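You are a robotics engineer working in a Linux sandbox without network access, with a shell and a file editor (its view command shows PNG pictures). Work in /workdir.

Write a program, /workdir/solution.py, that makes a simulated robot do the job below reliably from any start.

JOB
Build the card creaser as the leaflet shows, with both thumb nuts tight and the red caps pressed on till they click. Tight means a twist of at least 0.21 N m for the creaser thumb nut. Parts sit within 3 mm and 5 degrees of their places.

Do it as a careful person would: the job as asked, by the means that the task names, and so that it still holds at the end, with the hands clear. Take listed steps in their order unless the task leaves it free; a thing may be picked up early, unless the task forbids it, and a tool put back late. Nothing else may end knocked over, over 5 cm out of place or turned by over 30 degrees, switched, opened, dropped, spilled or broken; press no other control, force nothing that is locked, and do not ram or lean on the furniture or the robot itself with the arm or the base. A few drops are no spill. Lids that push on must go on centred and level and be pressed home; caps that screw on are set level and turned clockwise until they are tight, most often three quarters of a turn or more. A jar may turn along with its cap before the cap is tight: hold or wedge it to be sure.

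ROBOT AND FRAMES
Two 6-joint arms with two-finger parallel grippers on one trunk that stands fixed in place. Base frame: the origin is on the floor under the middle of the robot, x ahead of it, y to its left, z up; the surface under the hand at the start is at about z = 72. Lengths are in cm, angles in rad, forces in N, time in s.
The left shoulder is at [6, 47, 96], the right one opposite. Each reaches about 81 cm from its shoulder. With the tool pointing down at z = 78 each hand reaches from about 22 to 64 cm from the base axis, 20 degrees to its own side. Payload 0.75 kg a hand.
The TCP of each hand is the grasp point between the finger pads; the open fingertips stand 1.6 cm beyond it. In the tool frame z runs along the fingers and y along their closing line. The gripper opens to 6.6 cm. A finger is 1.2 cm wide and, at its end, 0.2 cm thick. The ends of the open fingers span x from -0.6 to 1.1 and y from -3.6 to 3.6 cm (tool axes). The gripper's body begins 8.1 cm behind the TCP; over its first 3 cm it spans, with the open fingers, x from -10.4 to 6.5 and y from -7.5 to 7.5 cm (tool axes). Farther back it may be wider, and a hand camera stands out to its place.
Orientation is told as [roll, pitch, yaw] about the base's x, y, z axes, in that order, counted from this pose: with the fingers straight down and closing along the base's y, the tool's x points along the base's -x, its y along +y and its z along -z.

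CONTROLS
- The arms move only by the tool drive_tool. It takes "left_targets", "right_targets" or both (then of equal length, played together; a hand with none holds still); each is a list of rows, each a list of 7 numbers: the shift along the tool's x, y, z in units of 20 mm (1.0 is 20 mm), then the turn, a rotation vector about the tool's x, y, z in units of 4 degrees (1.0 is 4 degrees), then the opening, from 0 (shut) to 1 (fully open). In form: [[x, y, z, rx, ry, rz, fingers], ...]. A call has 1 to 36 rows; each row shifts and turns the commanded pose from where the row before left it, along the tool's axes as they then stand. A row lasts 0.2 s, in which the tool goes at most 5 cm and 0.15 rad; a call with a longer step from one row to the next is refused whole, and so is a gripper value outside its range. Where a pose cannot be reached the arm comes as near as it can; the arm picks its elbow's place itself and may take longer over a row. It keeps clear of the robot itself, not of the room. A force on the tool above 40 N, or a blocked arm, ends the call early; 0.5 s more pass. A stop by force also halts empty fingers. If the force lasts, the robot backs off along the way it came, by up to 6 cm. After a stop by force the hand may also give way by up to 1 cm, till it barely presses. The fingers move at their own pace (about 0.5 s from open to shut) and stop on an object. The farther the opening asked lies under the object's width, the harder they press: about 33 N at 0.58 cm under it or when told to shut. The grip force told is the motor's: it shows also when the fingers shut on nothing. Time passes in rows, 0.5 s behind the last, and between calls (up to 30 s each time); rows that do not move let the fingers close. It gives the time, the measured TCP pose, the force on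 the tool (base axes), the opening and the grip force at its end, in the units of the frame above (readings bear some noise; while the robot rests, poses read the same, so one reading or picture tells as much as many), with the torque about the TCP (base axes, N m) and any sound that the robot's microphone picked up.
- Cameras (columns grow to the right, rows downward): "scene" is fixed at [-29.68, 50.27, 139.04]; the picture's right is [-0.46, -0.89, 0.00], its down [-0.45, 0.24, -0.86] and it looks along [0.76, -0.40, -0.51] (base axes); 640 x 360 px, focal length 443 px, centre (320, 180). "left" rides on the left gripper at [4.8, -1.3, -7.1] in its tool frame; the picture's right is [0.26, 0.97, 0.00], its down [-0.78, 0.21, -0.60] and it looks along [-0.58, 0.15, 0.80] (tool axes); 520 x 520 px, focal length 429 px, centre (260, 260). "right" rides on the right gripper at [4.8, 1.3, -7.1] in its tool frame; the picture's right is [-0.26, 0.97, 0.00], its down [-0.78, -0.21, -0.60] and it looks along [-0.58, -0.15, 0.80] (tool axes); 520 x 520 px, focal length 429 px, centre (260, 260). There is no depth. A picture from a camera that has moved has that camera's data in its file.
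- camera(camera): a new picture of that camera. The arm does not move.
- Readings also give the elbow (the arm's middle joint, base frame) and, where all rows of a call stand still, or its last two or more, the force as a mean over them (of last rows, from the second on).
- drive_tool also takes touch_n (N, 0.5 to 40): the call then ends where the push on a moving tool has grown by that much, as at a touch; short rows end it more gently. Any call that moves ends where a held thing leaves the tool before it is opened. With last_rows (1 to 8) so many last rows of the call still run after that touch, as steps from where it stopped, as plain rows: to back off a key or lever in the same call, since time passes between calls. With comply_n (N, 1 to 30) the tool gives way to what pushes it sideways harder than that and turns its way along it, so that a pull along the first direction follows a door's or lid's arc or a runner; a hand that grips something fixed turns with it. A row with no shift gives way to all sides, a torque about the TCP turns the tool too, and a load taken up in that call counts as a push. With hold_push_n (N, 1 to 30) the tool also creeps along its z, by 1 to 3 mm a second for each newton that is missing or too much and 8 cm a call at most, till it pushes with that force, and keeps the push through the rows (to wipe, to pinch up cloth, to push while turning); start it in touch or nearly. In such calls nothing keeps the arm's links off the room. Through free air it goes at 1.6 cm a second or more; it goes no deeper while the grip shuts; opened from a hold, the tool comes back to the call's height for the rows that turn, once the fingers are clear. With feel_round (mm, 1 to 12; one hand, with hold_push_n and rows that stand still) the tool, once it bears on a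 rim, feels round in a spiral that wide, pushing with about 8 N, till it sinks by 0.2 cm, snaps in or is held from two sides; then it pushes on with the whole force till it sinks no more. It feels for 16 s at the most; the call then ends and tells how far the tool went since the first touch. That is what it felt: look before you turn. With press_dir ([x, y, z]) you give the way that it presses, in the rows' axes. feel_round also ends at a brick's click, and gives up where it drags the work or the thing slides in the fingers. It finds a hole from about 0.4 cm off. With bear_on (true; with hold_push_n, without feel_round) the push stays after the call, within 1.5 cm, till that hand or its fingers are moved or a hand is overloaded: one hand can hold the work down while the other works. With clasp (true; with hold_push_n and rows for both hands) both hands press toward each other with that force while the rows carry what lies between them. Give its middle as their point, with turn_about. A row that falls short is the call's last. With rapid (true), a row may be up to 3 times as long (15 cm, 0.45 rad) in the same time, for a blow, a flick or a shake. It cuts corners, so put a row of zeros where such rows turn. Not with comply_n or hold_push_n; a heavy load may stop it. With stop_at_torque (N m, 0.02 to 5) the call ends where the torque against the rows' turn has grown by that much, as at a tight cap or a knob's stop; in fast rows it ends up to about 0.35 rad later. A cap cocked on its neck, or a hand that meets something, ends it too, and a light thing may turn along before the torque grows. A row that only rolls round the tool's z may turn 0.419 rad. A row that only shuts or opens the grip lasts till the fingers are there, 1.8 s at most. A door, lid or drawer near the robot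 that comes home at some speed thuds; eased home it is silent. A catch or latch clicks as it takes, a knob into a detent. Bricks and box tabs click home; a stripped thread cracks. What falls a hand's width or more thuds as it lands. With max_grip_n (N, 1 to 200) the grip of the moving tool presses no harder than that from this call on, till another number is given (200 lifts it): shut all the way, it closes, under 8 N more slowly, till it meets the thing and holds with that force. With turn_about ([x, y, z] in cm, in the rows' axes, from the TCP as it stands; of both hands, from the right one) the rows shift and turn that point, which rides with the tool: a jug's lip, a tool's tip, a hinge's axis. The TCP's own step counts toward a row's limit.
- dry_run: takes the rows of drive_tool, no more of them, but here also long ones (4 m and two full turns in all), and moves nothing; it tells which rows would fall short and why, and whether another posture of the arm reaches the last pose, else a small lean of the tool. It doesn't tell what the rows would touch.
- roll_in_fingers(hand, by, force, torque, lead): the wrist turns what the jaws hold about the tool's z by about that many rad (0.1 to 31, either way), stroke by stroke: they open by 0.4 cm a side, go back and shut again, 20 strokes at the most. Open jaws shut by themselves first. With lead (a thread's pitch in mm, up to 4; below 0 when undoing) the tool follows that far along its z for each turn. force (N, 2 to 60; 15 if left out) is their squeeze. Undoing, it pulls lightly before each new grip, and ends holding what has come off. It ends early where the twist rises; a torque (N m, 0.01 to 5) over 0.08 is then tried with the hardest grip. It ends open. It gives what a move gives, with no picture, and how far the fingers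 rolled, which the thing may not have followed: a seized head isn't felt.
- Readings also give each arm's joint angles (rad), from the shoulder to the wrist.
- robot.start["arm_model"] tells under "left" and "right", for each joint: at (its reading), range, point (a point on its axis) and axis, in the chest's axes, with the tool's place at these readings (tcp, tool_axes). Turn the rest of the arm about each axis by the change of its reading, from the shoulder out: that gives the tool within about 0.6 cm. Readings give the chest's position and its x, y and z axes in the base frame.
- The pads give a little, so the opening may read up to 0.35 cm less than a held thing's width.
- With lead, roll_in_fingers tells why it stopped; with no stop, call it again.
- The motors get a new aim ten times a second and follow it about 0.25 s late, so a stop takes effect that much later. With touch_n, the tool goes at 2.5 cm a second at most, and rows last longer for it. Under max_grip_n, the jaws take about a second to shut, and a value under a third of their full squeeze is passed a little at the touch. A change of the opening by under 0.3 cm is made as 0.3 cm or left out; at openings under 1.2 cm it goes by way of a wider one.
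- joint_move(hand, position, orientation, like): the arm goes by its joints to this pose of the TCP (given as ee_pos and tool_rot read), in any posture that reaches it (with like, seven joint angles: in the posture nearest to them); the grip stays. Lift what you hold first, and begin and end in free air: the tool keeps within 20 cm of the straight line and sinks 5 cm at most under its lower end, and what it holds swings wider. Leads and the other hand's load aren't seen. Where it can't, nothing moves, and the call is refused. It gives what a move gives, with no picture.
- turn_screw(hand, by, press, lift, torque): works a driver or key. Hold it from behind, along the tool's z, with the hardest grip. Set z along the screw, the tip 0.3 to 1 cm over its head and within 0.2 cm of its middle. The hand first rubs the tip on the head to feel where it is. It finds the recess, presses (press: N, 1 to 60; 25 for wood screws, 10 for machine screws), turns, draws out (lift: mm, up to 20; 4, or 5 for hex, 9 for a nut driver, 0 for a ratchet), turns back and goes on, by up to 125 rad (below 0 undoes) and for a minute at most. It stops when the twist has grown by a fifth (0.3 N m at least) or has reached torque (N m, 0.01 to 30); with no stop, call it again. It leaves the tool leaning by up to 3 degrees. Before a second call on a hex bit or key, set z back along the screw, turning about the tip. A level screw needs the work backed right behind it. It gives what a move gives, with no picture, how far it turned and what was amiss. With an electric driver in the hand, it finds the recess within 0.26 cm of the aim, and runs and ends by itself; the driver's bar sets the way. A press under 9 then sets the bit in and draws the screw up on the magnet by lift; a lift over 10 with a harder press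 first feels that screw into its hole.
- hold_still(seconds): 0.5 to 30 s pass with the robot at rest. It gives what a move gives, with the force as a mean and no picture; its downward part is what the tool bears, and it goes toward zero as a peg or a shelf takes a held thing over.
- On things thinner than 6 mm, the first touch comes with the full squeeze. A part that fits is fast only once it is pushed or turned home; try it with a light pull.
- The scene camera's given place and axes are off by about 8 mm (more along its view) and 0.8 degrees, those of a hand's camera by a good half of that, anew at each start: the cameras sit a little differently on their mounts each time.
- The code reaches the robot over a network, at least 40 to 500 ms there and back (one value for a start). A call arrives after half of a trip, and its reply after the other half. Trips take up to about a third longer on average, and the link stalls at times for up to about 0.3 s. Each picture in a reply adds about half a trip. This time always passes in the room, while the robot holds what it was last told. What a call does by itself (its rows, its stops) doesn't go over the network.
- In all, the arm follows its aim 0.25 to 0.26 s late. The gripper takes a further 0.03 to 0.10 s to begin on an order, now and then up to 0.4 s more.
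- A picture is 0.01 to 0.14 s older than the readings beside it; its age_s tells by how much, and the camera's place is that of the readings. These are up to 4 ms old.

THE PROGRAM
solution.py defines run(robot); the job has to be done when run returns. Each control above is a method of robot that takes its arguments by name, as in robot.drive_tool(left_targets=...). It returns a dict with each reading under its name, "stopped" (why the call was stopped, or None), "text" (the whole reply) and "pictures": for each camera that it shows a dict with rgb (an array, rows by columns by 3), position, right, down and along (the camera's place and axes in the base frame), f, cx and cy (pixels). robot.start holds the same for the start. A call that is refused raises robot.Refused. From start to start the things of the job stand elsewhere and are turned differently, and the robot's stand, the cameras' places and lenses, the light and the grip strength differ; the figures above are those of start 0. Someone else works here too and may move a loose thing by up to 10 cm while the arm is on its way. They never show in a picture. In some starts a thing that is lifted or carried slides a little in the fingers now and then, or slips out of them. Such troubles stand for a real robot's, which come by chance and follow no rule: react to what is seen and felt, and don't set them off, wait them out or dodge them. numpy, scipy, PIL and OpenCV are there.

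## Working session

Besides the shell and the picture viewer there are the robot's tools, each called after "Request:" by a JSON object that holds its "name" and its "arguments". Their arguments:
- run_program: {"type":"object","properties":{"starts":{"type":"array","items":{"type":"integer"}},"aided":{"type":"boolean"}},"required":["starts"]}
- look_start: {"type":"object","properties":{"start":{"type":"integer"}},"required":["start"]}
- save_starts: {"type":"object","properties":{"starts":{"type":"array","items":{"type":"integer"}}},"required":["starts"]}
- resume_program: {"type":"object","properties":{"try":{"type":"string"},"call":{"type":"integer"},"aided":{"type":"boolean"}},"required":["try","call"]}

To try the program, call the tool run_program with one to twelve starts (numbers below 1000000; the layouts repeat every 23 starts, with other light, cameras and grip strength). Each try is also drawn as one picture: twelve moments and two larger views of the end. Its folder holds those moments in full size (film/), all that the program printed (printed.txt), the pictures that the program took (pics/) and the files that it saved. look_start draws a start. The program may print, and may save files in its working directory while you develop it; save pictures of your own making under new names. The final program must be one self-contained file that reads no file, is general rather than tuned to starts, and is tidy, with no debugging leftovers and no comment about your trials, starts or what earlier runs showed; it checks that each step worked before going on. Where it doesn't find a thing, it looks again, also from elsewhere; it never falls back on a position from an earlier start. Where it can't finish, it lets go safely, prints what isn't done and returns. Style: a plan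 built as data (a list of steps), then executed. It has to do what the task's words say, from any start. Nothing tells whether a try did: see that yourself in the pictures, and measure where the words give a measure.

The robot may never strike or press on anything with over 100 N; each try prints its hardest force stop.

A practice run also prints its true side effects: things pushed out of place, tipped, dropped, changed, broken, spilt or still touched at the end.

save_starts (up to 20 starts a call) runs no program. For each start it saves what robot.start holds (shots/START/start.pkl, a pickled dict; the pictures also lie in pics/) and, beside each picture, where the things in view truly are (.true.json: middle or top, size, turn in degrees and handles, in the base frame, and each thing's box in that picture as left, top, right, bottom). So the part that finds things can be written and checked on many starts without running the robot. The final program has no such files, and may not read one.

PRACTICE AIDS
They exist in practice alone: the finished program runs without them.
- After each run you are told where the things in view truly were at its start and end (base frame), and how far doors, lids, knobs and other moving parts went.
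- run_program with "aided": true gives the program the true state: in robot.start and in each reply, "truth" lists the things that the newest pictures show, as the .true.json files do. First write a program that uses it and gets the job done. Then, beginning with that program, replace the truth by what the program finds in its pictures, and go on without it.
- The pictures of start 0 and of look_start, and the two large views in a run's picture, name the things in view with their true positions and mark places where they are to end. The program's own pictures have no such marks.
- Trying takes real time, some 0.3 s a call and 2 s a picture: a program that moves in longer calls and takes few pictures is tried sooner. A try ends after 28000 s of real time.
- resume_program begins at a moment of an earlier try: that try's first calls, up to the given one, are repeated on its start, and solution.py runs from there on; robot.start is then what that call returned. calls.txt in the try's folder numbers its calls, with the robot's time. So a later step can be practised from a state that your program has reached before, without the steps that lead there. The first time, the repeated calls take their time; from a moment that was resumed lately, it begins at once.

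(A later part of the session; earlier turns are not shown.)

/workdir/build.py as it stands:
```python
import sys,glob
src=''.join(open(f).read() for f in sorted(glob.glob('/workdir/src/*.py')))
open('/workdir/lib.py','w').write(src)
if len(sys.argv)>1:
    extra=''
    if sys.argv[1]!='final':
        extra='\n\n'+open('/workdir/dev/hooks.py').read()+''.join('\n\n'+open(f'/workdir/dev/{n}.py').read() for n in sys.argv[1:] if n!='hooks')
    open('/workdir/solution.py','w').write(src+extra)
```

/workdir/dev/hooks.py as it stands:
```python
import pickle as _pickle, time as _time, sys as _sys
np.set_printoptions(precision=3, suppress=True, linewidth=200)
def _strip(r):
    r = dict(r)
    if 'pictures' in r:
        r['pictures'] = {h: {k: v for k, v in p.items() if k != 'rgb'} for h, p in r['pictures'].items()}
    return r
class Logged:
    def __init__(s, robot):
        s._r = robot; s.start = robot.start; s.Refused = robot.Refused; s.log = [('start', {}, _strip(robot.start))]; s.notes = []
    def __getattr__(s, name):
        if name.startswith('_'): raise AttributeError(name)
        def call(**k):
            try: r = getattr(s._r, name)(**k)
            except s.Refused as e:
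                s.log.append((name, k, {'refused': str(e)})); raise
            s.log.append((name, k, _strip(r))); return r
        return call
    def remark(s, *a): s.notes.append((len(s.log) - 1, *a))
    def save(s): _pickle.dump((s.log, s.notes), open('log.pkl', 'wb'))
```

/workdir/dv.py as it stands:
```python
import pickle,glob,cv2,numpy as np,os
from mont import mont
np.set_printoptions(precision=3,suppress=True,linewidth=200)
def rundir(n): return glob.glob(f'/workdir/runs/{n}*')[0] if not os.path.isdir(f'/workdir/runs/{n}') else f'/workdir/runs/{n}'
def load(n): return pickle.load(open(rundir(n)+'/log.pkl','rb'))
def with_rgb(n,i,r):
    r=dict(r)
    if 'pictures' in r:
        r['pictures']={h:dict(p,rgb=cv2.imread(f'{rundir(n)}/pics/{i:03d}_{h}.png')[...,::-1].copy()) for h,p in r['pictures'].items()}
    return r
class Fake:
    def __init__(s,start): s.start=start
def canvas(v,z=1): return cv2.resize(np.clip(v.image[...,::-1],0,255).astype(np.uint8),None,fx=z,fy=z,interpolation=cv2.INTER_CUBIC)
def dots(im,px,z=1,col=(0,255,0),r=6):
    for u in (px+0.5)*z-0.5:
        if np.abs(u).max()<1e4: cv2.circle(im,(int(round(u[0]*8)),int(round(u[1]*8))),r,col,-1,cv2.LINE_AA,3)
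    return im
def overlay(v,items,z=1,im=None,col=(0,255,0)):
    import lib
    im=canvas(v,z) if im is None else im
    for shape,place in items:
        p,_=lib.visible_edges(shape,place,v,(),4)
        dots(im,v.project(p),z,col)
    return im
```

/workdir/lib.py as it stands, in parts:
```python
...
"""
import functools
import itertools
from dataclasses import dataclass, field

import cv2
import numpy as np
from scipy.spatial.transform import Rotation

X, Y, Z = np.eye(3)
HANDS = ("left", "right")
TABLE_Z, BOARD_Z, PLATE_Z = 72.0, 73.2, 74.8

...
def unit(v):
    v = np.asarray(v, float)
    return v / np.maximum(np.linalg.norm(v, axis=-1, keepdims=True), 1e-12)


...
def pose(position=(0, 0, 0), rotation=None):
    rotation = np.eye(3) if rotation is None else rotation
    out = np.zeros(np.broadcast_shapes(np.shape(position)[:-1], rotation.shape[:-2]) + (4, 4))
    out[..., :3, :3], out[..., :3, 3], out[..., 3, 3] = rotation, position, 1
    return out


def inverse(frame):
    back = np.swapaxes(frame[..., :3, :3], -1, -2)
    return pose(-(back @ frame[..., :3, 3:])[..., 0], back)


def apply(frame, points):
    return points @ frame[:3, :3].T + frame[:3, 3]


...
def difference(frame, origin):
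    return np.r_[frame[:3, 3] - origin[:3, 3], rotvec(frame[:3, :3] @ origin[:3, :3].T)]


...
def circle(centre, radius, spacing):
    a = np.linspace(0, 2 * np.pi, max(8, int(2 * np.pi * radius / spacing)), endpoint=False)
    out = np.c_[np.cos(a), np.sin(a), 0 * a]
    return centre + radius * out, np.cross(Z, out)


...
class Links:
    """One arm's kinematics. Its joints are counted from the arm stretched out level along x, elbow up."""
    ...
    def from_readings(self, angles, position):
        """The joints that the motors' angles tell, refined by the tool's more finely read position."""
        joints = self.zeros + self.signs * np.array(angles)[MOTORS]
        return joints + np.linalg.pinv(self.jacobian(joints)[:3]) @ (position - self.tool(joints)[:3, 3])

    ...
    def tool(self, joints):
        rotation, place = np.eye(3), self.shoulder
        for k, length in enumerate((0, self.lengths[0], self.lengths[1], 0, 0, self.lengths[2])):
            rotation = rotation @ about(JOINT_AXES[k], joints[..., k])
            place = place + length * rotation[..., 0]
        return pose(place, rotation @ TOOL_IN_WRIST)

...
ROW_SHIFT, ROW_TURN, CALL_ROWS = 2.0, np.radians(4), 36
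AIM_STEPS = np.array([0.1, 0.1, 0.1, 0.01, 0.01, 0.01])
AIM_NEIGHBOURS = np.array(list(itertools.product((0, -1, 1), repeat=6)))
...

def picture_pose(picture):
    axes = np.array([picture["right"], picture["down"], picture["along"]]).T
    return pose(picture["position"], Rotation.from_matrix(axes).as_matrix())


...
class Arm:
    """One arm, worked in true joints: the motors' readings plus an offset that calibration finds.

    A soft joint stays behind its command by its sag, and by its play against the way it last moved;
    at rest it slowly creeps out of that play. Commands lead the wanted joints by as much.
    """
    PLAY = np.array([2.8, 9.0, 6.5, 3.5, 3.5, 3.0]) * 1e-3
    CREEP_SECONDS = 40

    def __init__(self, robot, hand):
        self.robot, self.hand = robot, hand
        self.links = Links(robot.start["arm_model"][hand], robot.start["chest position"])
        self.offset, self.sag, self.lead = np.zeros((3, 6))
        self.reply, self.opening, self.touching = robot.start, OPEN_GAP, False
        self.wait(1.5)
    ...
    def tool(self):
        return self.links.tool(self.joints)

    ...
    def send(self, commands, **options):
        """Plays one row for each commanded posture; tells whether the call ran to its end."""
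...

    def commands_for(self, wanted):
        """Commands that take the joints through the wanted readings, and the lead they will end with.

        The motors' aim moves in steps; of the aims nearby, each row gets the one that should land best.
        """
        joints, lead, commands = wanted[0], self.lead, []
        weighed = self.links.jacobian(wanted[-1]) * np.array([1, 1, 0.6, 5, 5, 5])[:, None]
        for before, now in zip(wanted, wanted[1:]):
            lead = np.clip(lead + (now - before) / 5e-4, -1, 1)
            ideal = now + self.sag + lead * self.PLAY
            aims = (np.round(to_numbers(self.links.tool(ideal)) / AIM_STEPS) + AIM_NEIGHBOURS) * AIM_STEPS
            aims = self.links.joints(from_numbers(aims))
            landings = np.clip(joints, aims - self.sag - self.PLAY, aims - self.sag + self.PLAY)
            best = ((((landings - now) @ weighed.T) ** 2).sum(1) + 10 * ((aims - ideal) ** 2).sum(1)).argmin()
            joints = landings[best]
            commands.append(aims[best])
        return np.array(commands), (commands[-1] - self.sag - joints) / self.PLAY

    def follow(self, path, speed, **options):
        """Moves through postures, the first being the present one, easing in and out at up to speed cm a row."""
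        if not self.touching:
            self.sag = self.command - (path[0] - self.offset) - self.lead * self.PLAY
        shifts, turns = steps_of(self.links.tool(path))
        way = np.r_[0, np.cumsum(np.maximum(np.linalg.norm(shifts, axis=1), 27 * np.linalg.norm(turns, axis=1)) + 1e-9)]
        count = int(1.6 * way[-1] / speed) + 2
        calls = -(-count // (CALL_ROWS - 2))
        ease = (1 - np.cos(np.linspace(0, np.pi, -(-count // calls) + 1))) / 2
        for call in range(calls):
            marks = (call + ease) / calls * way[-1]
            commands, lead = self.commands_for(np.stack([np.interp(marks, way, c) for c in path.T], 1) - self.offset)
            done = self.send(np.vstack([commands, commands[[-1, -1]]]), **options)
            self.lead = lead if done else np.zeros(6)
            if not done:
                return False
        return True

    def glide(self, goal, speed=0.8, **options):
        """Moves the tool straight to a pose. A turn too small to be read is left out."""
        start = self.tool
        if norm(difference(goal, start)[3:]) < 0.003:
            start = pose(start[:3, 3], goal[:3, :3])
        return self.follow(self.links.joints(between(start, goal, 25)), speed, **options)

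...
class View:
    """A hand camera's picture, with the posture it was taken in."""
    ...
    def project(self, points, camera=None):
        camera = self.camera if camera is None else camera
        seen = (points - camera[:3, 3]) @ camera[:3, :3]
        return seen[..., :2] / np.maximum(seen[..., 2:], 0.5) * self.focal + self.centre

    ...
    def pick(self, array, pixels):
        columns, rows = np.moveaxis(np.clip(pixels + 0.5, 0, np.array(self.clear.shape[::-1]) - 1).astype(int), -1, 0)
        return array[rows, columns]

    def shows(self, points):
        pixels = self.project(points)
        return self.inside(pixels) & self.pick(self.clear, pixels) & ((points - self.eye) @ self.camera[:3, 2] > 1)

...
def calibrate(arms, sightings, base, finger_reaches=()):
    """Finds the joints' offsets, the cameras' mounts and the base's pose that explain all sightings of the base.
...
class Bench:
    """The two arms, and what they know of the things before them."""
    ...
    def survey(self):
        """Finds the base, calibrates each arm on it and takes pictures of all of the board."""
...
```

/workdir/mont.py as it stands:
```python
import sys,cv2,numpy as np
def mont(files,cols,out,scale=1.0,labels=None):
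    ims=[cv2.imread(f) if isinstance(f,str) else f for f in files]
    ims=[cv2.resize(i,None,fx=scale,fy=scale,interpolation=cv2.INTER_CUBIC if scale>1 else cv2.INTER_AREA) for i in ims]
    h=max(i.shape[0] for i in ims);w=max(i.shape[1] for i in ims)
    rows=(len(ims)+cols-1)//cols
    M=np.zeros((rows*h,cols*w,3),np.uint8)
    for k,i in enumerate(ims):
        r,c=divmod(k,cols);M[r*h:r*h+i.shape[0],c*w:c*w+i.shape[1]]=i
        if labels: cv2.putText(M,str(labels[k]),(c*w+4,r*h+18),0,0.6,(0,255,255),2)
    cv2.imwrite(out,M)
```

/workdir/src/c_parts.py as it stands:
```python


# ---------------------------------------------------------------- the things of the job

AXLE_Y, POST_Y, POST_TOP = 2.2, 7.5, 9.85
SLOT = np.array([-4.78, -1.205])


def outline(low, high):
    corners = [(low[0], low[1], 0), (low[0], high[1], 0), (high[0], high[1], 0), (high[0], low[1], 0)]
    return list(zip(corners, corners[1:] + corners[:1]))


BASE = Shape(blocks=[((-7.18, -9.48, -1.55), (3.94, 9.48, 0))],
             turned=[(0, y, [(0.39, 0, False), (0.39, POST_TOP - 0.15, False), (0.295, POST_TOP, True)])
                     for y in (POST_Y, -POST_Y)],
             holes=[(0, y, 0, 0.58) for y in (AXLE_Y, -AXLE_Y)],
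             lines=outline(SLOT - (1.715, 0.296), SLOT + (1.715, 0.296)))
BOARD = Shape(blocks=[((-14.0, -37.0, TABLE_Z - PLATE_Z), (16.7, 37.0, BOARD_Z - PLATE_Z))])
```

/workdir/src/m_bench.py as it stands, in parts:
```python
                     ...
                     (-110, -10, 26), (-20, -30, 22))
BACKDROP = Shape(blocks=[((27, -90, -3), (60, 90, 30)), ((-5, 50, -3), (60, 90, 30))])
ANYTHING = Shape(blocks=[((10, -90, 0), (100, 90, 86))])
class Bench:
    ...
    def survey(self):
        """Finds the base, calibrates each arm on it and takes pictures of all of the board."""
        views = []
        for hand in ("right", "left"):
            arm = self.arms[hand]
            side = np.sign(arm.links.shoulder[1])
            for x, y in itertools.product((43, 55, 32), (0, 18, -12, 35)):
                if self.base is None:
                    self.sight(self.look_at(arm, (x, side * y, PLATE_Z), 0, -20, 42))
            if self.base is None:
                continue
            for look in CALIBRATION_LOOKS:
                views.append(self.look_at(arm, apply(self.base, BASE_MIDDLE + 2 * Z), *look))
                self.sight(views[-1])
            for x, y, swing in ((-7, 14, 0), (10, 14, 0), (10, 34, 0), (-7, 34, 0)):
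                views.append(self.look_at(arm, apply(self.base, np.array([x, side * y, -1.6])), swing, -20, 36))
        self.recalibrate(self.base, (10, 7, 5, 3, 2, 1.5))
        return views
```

```bash
cd /workdir && python3 - <<'EOF'
s=open('src/e_arm.py').read()
a=s.index('AIM_STEPS');b=s.index('def picture_pose')
s=s[:a]+'\n\n'+s[b:]
a=s.index('    def commands_for(');b=s.index('    def follow(')
s=s[:a]+s[b:]
s=s.replace('''            marks = (call + ease) / calls * way[-1]
            commands, lead = self.commands_for(np.stack([np.interp(marks, way, c) for c in path.T], 1) - self.offset)
            done = self.send(np.vstack([commands, commands[[-1, -1]]]), **options)
            self.lead = lead if done else np.zeros(6)
''','''            marks = (call + np.r_[ease, 1, 1]) / calls * way[-1]
            wanted = np.stack([np.interp(marks, way, column) for column in path.T], 1) - self.offset
            leads = np.array(list(itertools.accumulate(
                np.diff(wanted, axis=0), lambda lead, step: np.clip(lead + step / 1e-3, -1, 1), initial=self.lead)))
            done = self.send((wanted + self.sag + leads * self.PLAY)[1:], **options)
            self.lead = leads[-1] if done else np.zeros(6)
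''')
s=s.replace("< 0.003:","< 0.009:").replace("A turn too small to be read is left out.","A turn too small to be made reliably is left out.").replace("[2.8, 9.0, 6.5, 3.5, 3.5, 3.0]","[2.6, 10.0, 6.0, 3.0, 3.0, 2.5]")
open('src/e_arm.py','w').write(s)
EOF
cat > dev/survey.py <<'EOF'
def run(robot):
    robot = Logged(robot)
    try:
        b = Bench(robot)
        b.survey()
        _, m = calibrate(list(b.arms.values()), b.sightings, b.base, (1.5,))
        print(len(m), m.max().round(2), difference(b.base, pose())[[0, 1, 5]])
        robot.remark('cal', b.base, {h: (a.offset, a.mount, a.given_mount) for h, a in b.arms.items()})
    finally:
        robot.save()
EOF
python3 build.py survey
cat > t17.py <<'EOF'
from lib import *
from dv import *
def views_of(run):
    L,N=load(run);cal=[n for n in N if n[1]=='cal'][0];st=L[0][2];arms={}
    for h in HANDS:
        a=Arm.__new__(Arm);a.hand=h;a.links=Links(st['arm_model'][h],st['chest position']);c=cal[3][h];a.offset,a.mount=c[:2];a.gap=6.59
        a.given_mount=c[2] if len(c)>2 else inverse(a.links.tool(a.links.from_readings(st[h+'_joint angles'],st[h+'_ee_pos'])))@picture_pose(st['pictures'][h]);arms[h]=a
    V=[]
    for i,(k,a,r) in enumerate(L):
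        if k=='camera' and i>4 and not(L[i-2][0]=='camera'):
            h=a['camera'];v=View(with_rgb(run,i,r)['pictures'][h],arms[h]);v.truth=r.get('truth');V.append(v)
    return cal[2],V
def mosaic(base,V,step=0.12):
    g=np.stack(np.broadcast_arrays(np.arange(42,-28,-step)[:,None],np.arange(70,-70,-step),-1.6),-1);g=apply(base,g)
    best=np.full(g.shape[:2],-9.);im=np.zeros(g.shape[:2]+(3,),np.uint8)
    for v in V:
        sc=np.where(v.shows(g),unit(v.eye-g)[...,2],-9);m=sc>best;best[m]=sc[m];im[m]=v.pick(v.image,v.project(g[m]))[:,::-1]
    for x in(-14,16.7):
        for y in(-37,37): cv2.circle(im,(int((70-y)/step),int((42-x)/step)),3,(0,255,0),-1)
    return im
if __name__=='__main__':
    mont([mosaic(*views_of(r)) for r in('009_start4','009_start11')],1,'v/a.png')
EOF
python3 t17.py
```

```text
[ WARN:0@0.160] global loadsave.cpp:275 findDecoder imread_('/workdir/runs/009_start4/pics/012_right.png'): can't open/read file: check file path/integrity
Traceback (most recent call last):
  File "/workdir/t17.py", line 22, in <module>
    mont([mosaic(*views_of(r)) for r in('009_start4','009_start11')],1,'v/a.png')
                  ~~~~~~~~^^^
  File "/workdir/t17.py", line 11, in views_of
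    h=a['camera'];v=View(with_rgb(run,i,r)['pictures'][h],arms[h]);v.truth=r.get('truth');V.append(v)
                         ~~~~~~~~^^^^^^^^^
  File "/workdir/dv.py", line 9, in with_rgb
    r['pictures']={h:dict(p,rgb=cv2.imread(f'{rundir(n)}/pics/{i:03d}_{h}.png')[...,::-1].copy()) for h,p in r['pictures'].items()}
                                ~~~~~~~~~~~~~~~~~~~~~~~~~~~~~~~~~~~~~~~~~~~~~~~^^^^^^^^^^
TypeError: 'NoneType' object is not subscriptable
```

View /workdir/v/a.png

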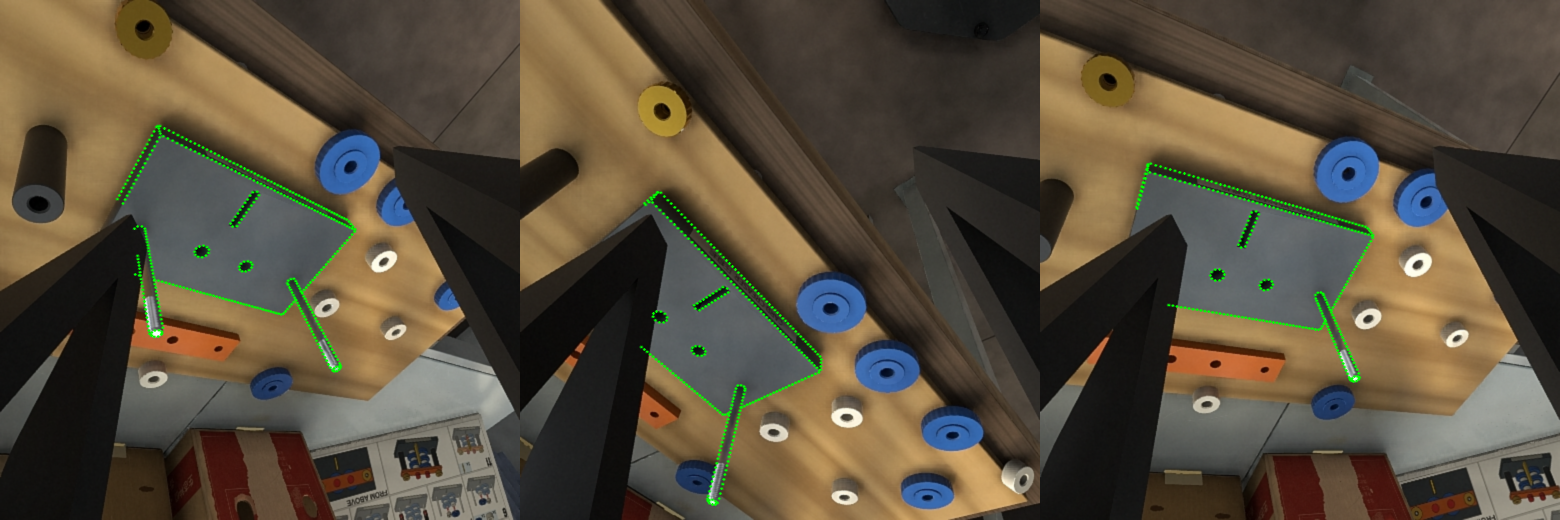

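```bash
cd /workdir && ls runs/009_start4/pics | grep png | head -12 | tr '\n' ' '; ls runs/009_start4/pics | grep -c png; head -12 runs/009_start4/calls.txt | cut -c1-150; python3 - <<'EOF'
s=open('dv.py').read()
a=s.index('def with_rgb');b=s.index('class Fake')
s=s[:a]+'''import functools
@functools.cache
def picmap(n):
    L,_=load(n);fs=sorted((f for f in glob.glob(rundir(n)+'/pics/*.png') if not os.path.basename(f).startswith('000')),key=lambda f:int(os.path.basename(f).split('_')[0]))
    idx=[i for i,l in enumerate(L) if l[0]=='camera'];assert len(idx)==len(fs),(len(idx),len(fs));return dict(zip(idx,fs))
def with_rgb(n,i,r):
    r=dict(r)
    if 'pictures' in r:
        r['pictures']={h:dict(p,rgb=cv2.imread(picmap(n)[i] if i else f'{rundir(n)}/pics/000_{h}.png')[...,::-1].copy()) for h,p in r['pictures'].items()}
    return r
'''+s[b:]
open('dv.py','w').write(s)
EOF
python3 t17.py
```

```text
000_left.png 000_right.png 000_scene.png 004_right.png 006_right.png 008_right.png 011_right.png 015_right.png 017_right.png 019_right.png 022_right.png 026_right.png 95
1 4.0 s drive_tool
2 7.9 s drive_tool
3 8.1 s camera
4 9.8 s hold_still
5 9.9 s camera
6 11.7 s hold_still
7 11.9 s camera
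8 13.6 s hold_still
9 13.8 s camera
10 15.7 s hold_still
11 20.0 s drive_tool
12 20.2 s camera
```

View /workdir/v/a.png

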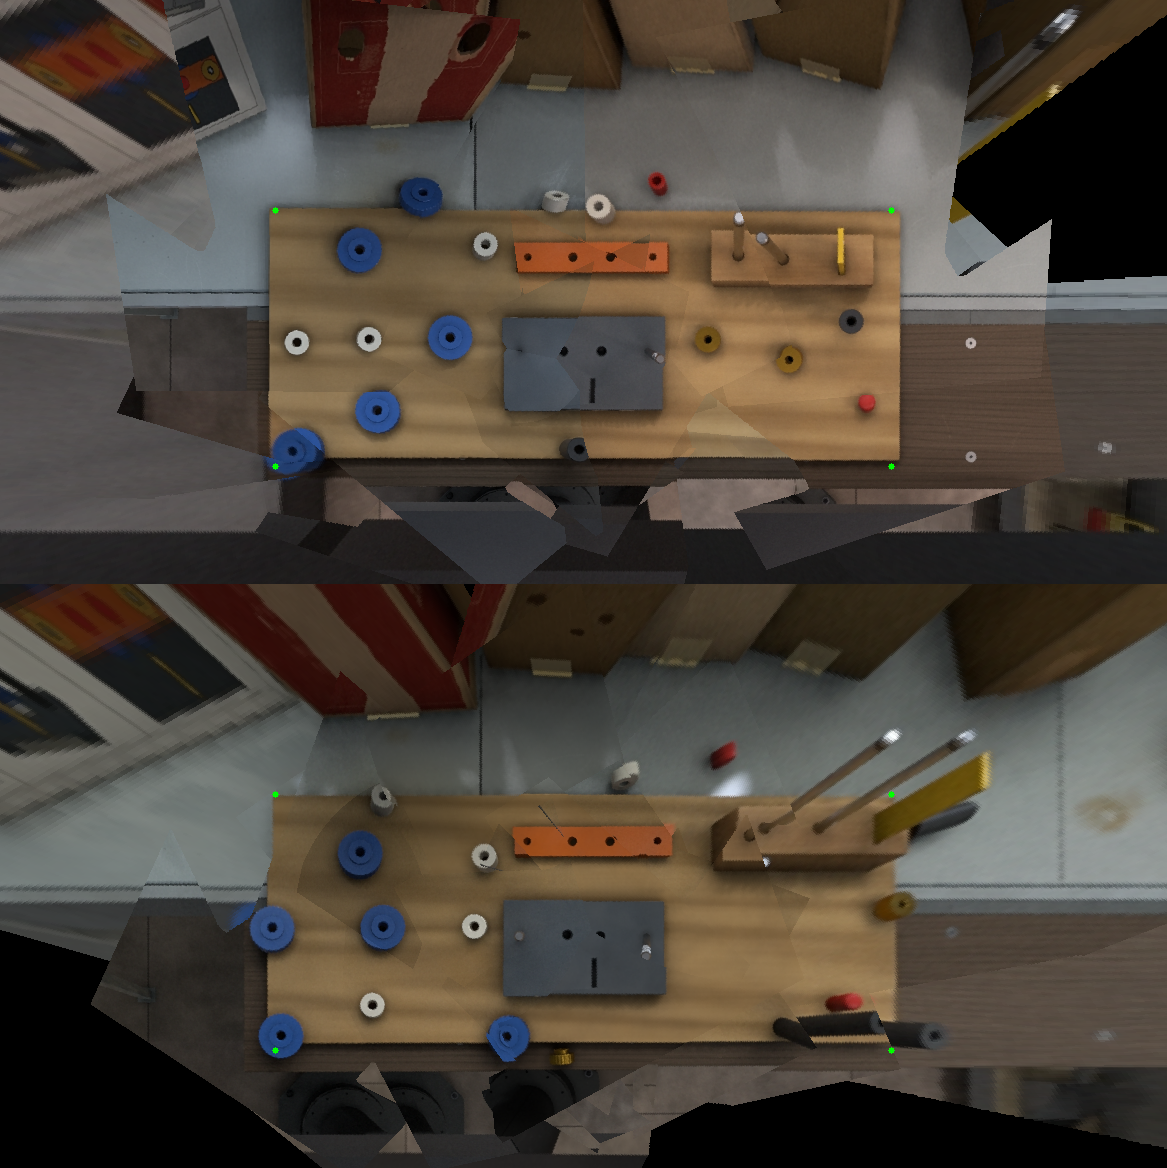

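```bash
cd /workdir && sed -i 's/((-14.0, -37.0, TABLE_Z - PLATE_Z), (16.7, 37.0, BOARD_Z - PLATE_Z))/((-13.2, -38.0, TABLE_Z - PLATE_Z), (16.8, 38.0, BOARD_Z - PLATE_Z))/' src/c_parts.py && sed -i 's/((27, -90, -3), (60, 90, 30)), ((-5, 50, -3), (60, 90, 30))/((26, -90, -3), (60, 90, 30)), ((12, 48, -3), (60, 90, 30))/' src/m_bench.py && sed -i 's/for x, y, swing in ((-7, 14, 0), (10, 14, 0), (10, 34, 0), (-7, 34, 0)):/for x, y, swing in ((-7, 14, 0), (12, 12, 0), (12, 34, 0), (-7, 36, 0)):/' src/m_bench.py && python3 build.py survey; rm -rf runs/009* runs/01[0-5]*/pics
```

```text
(no output)
```

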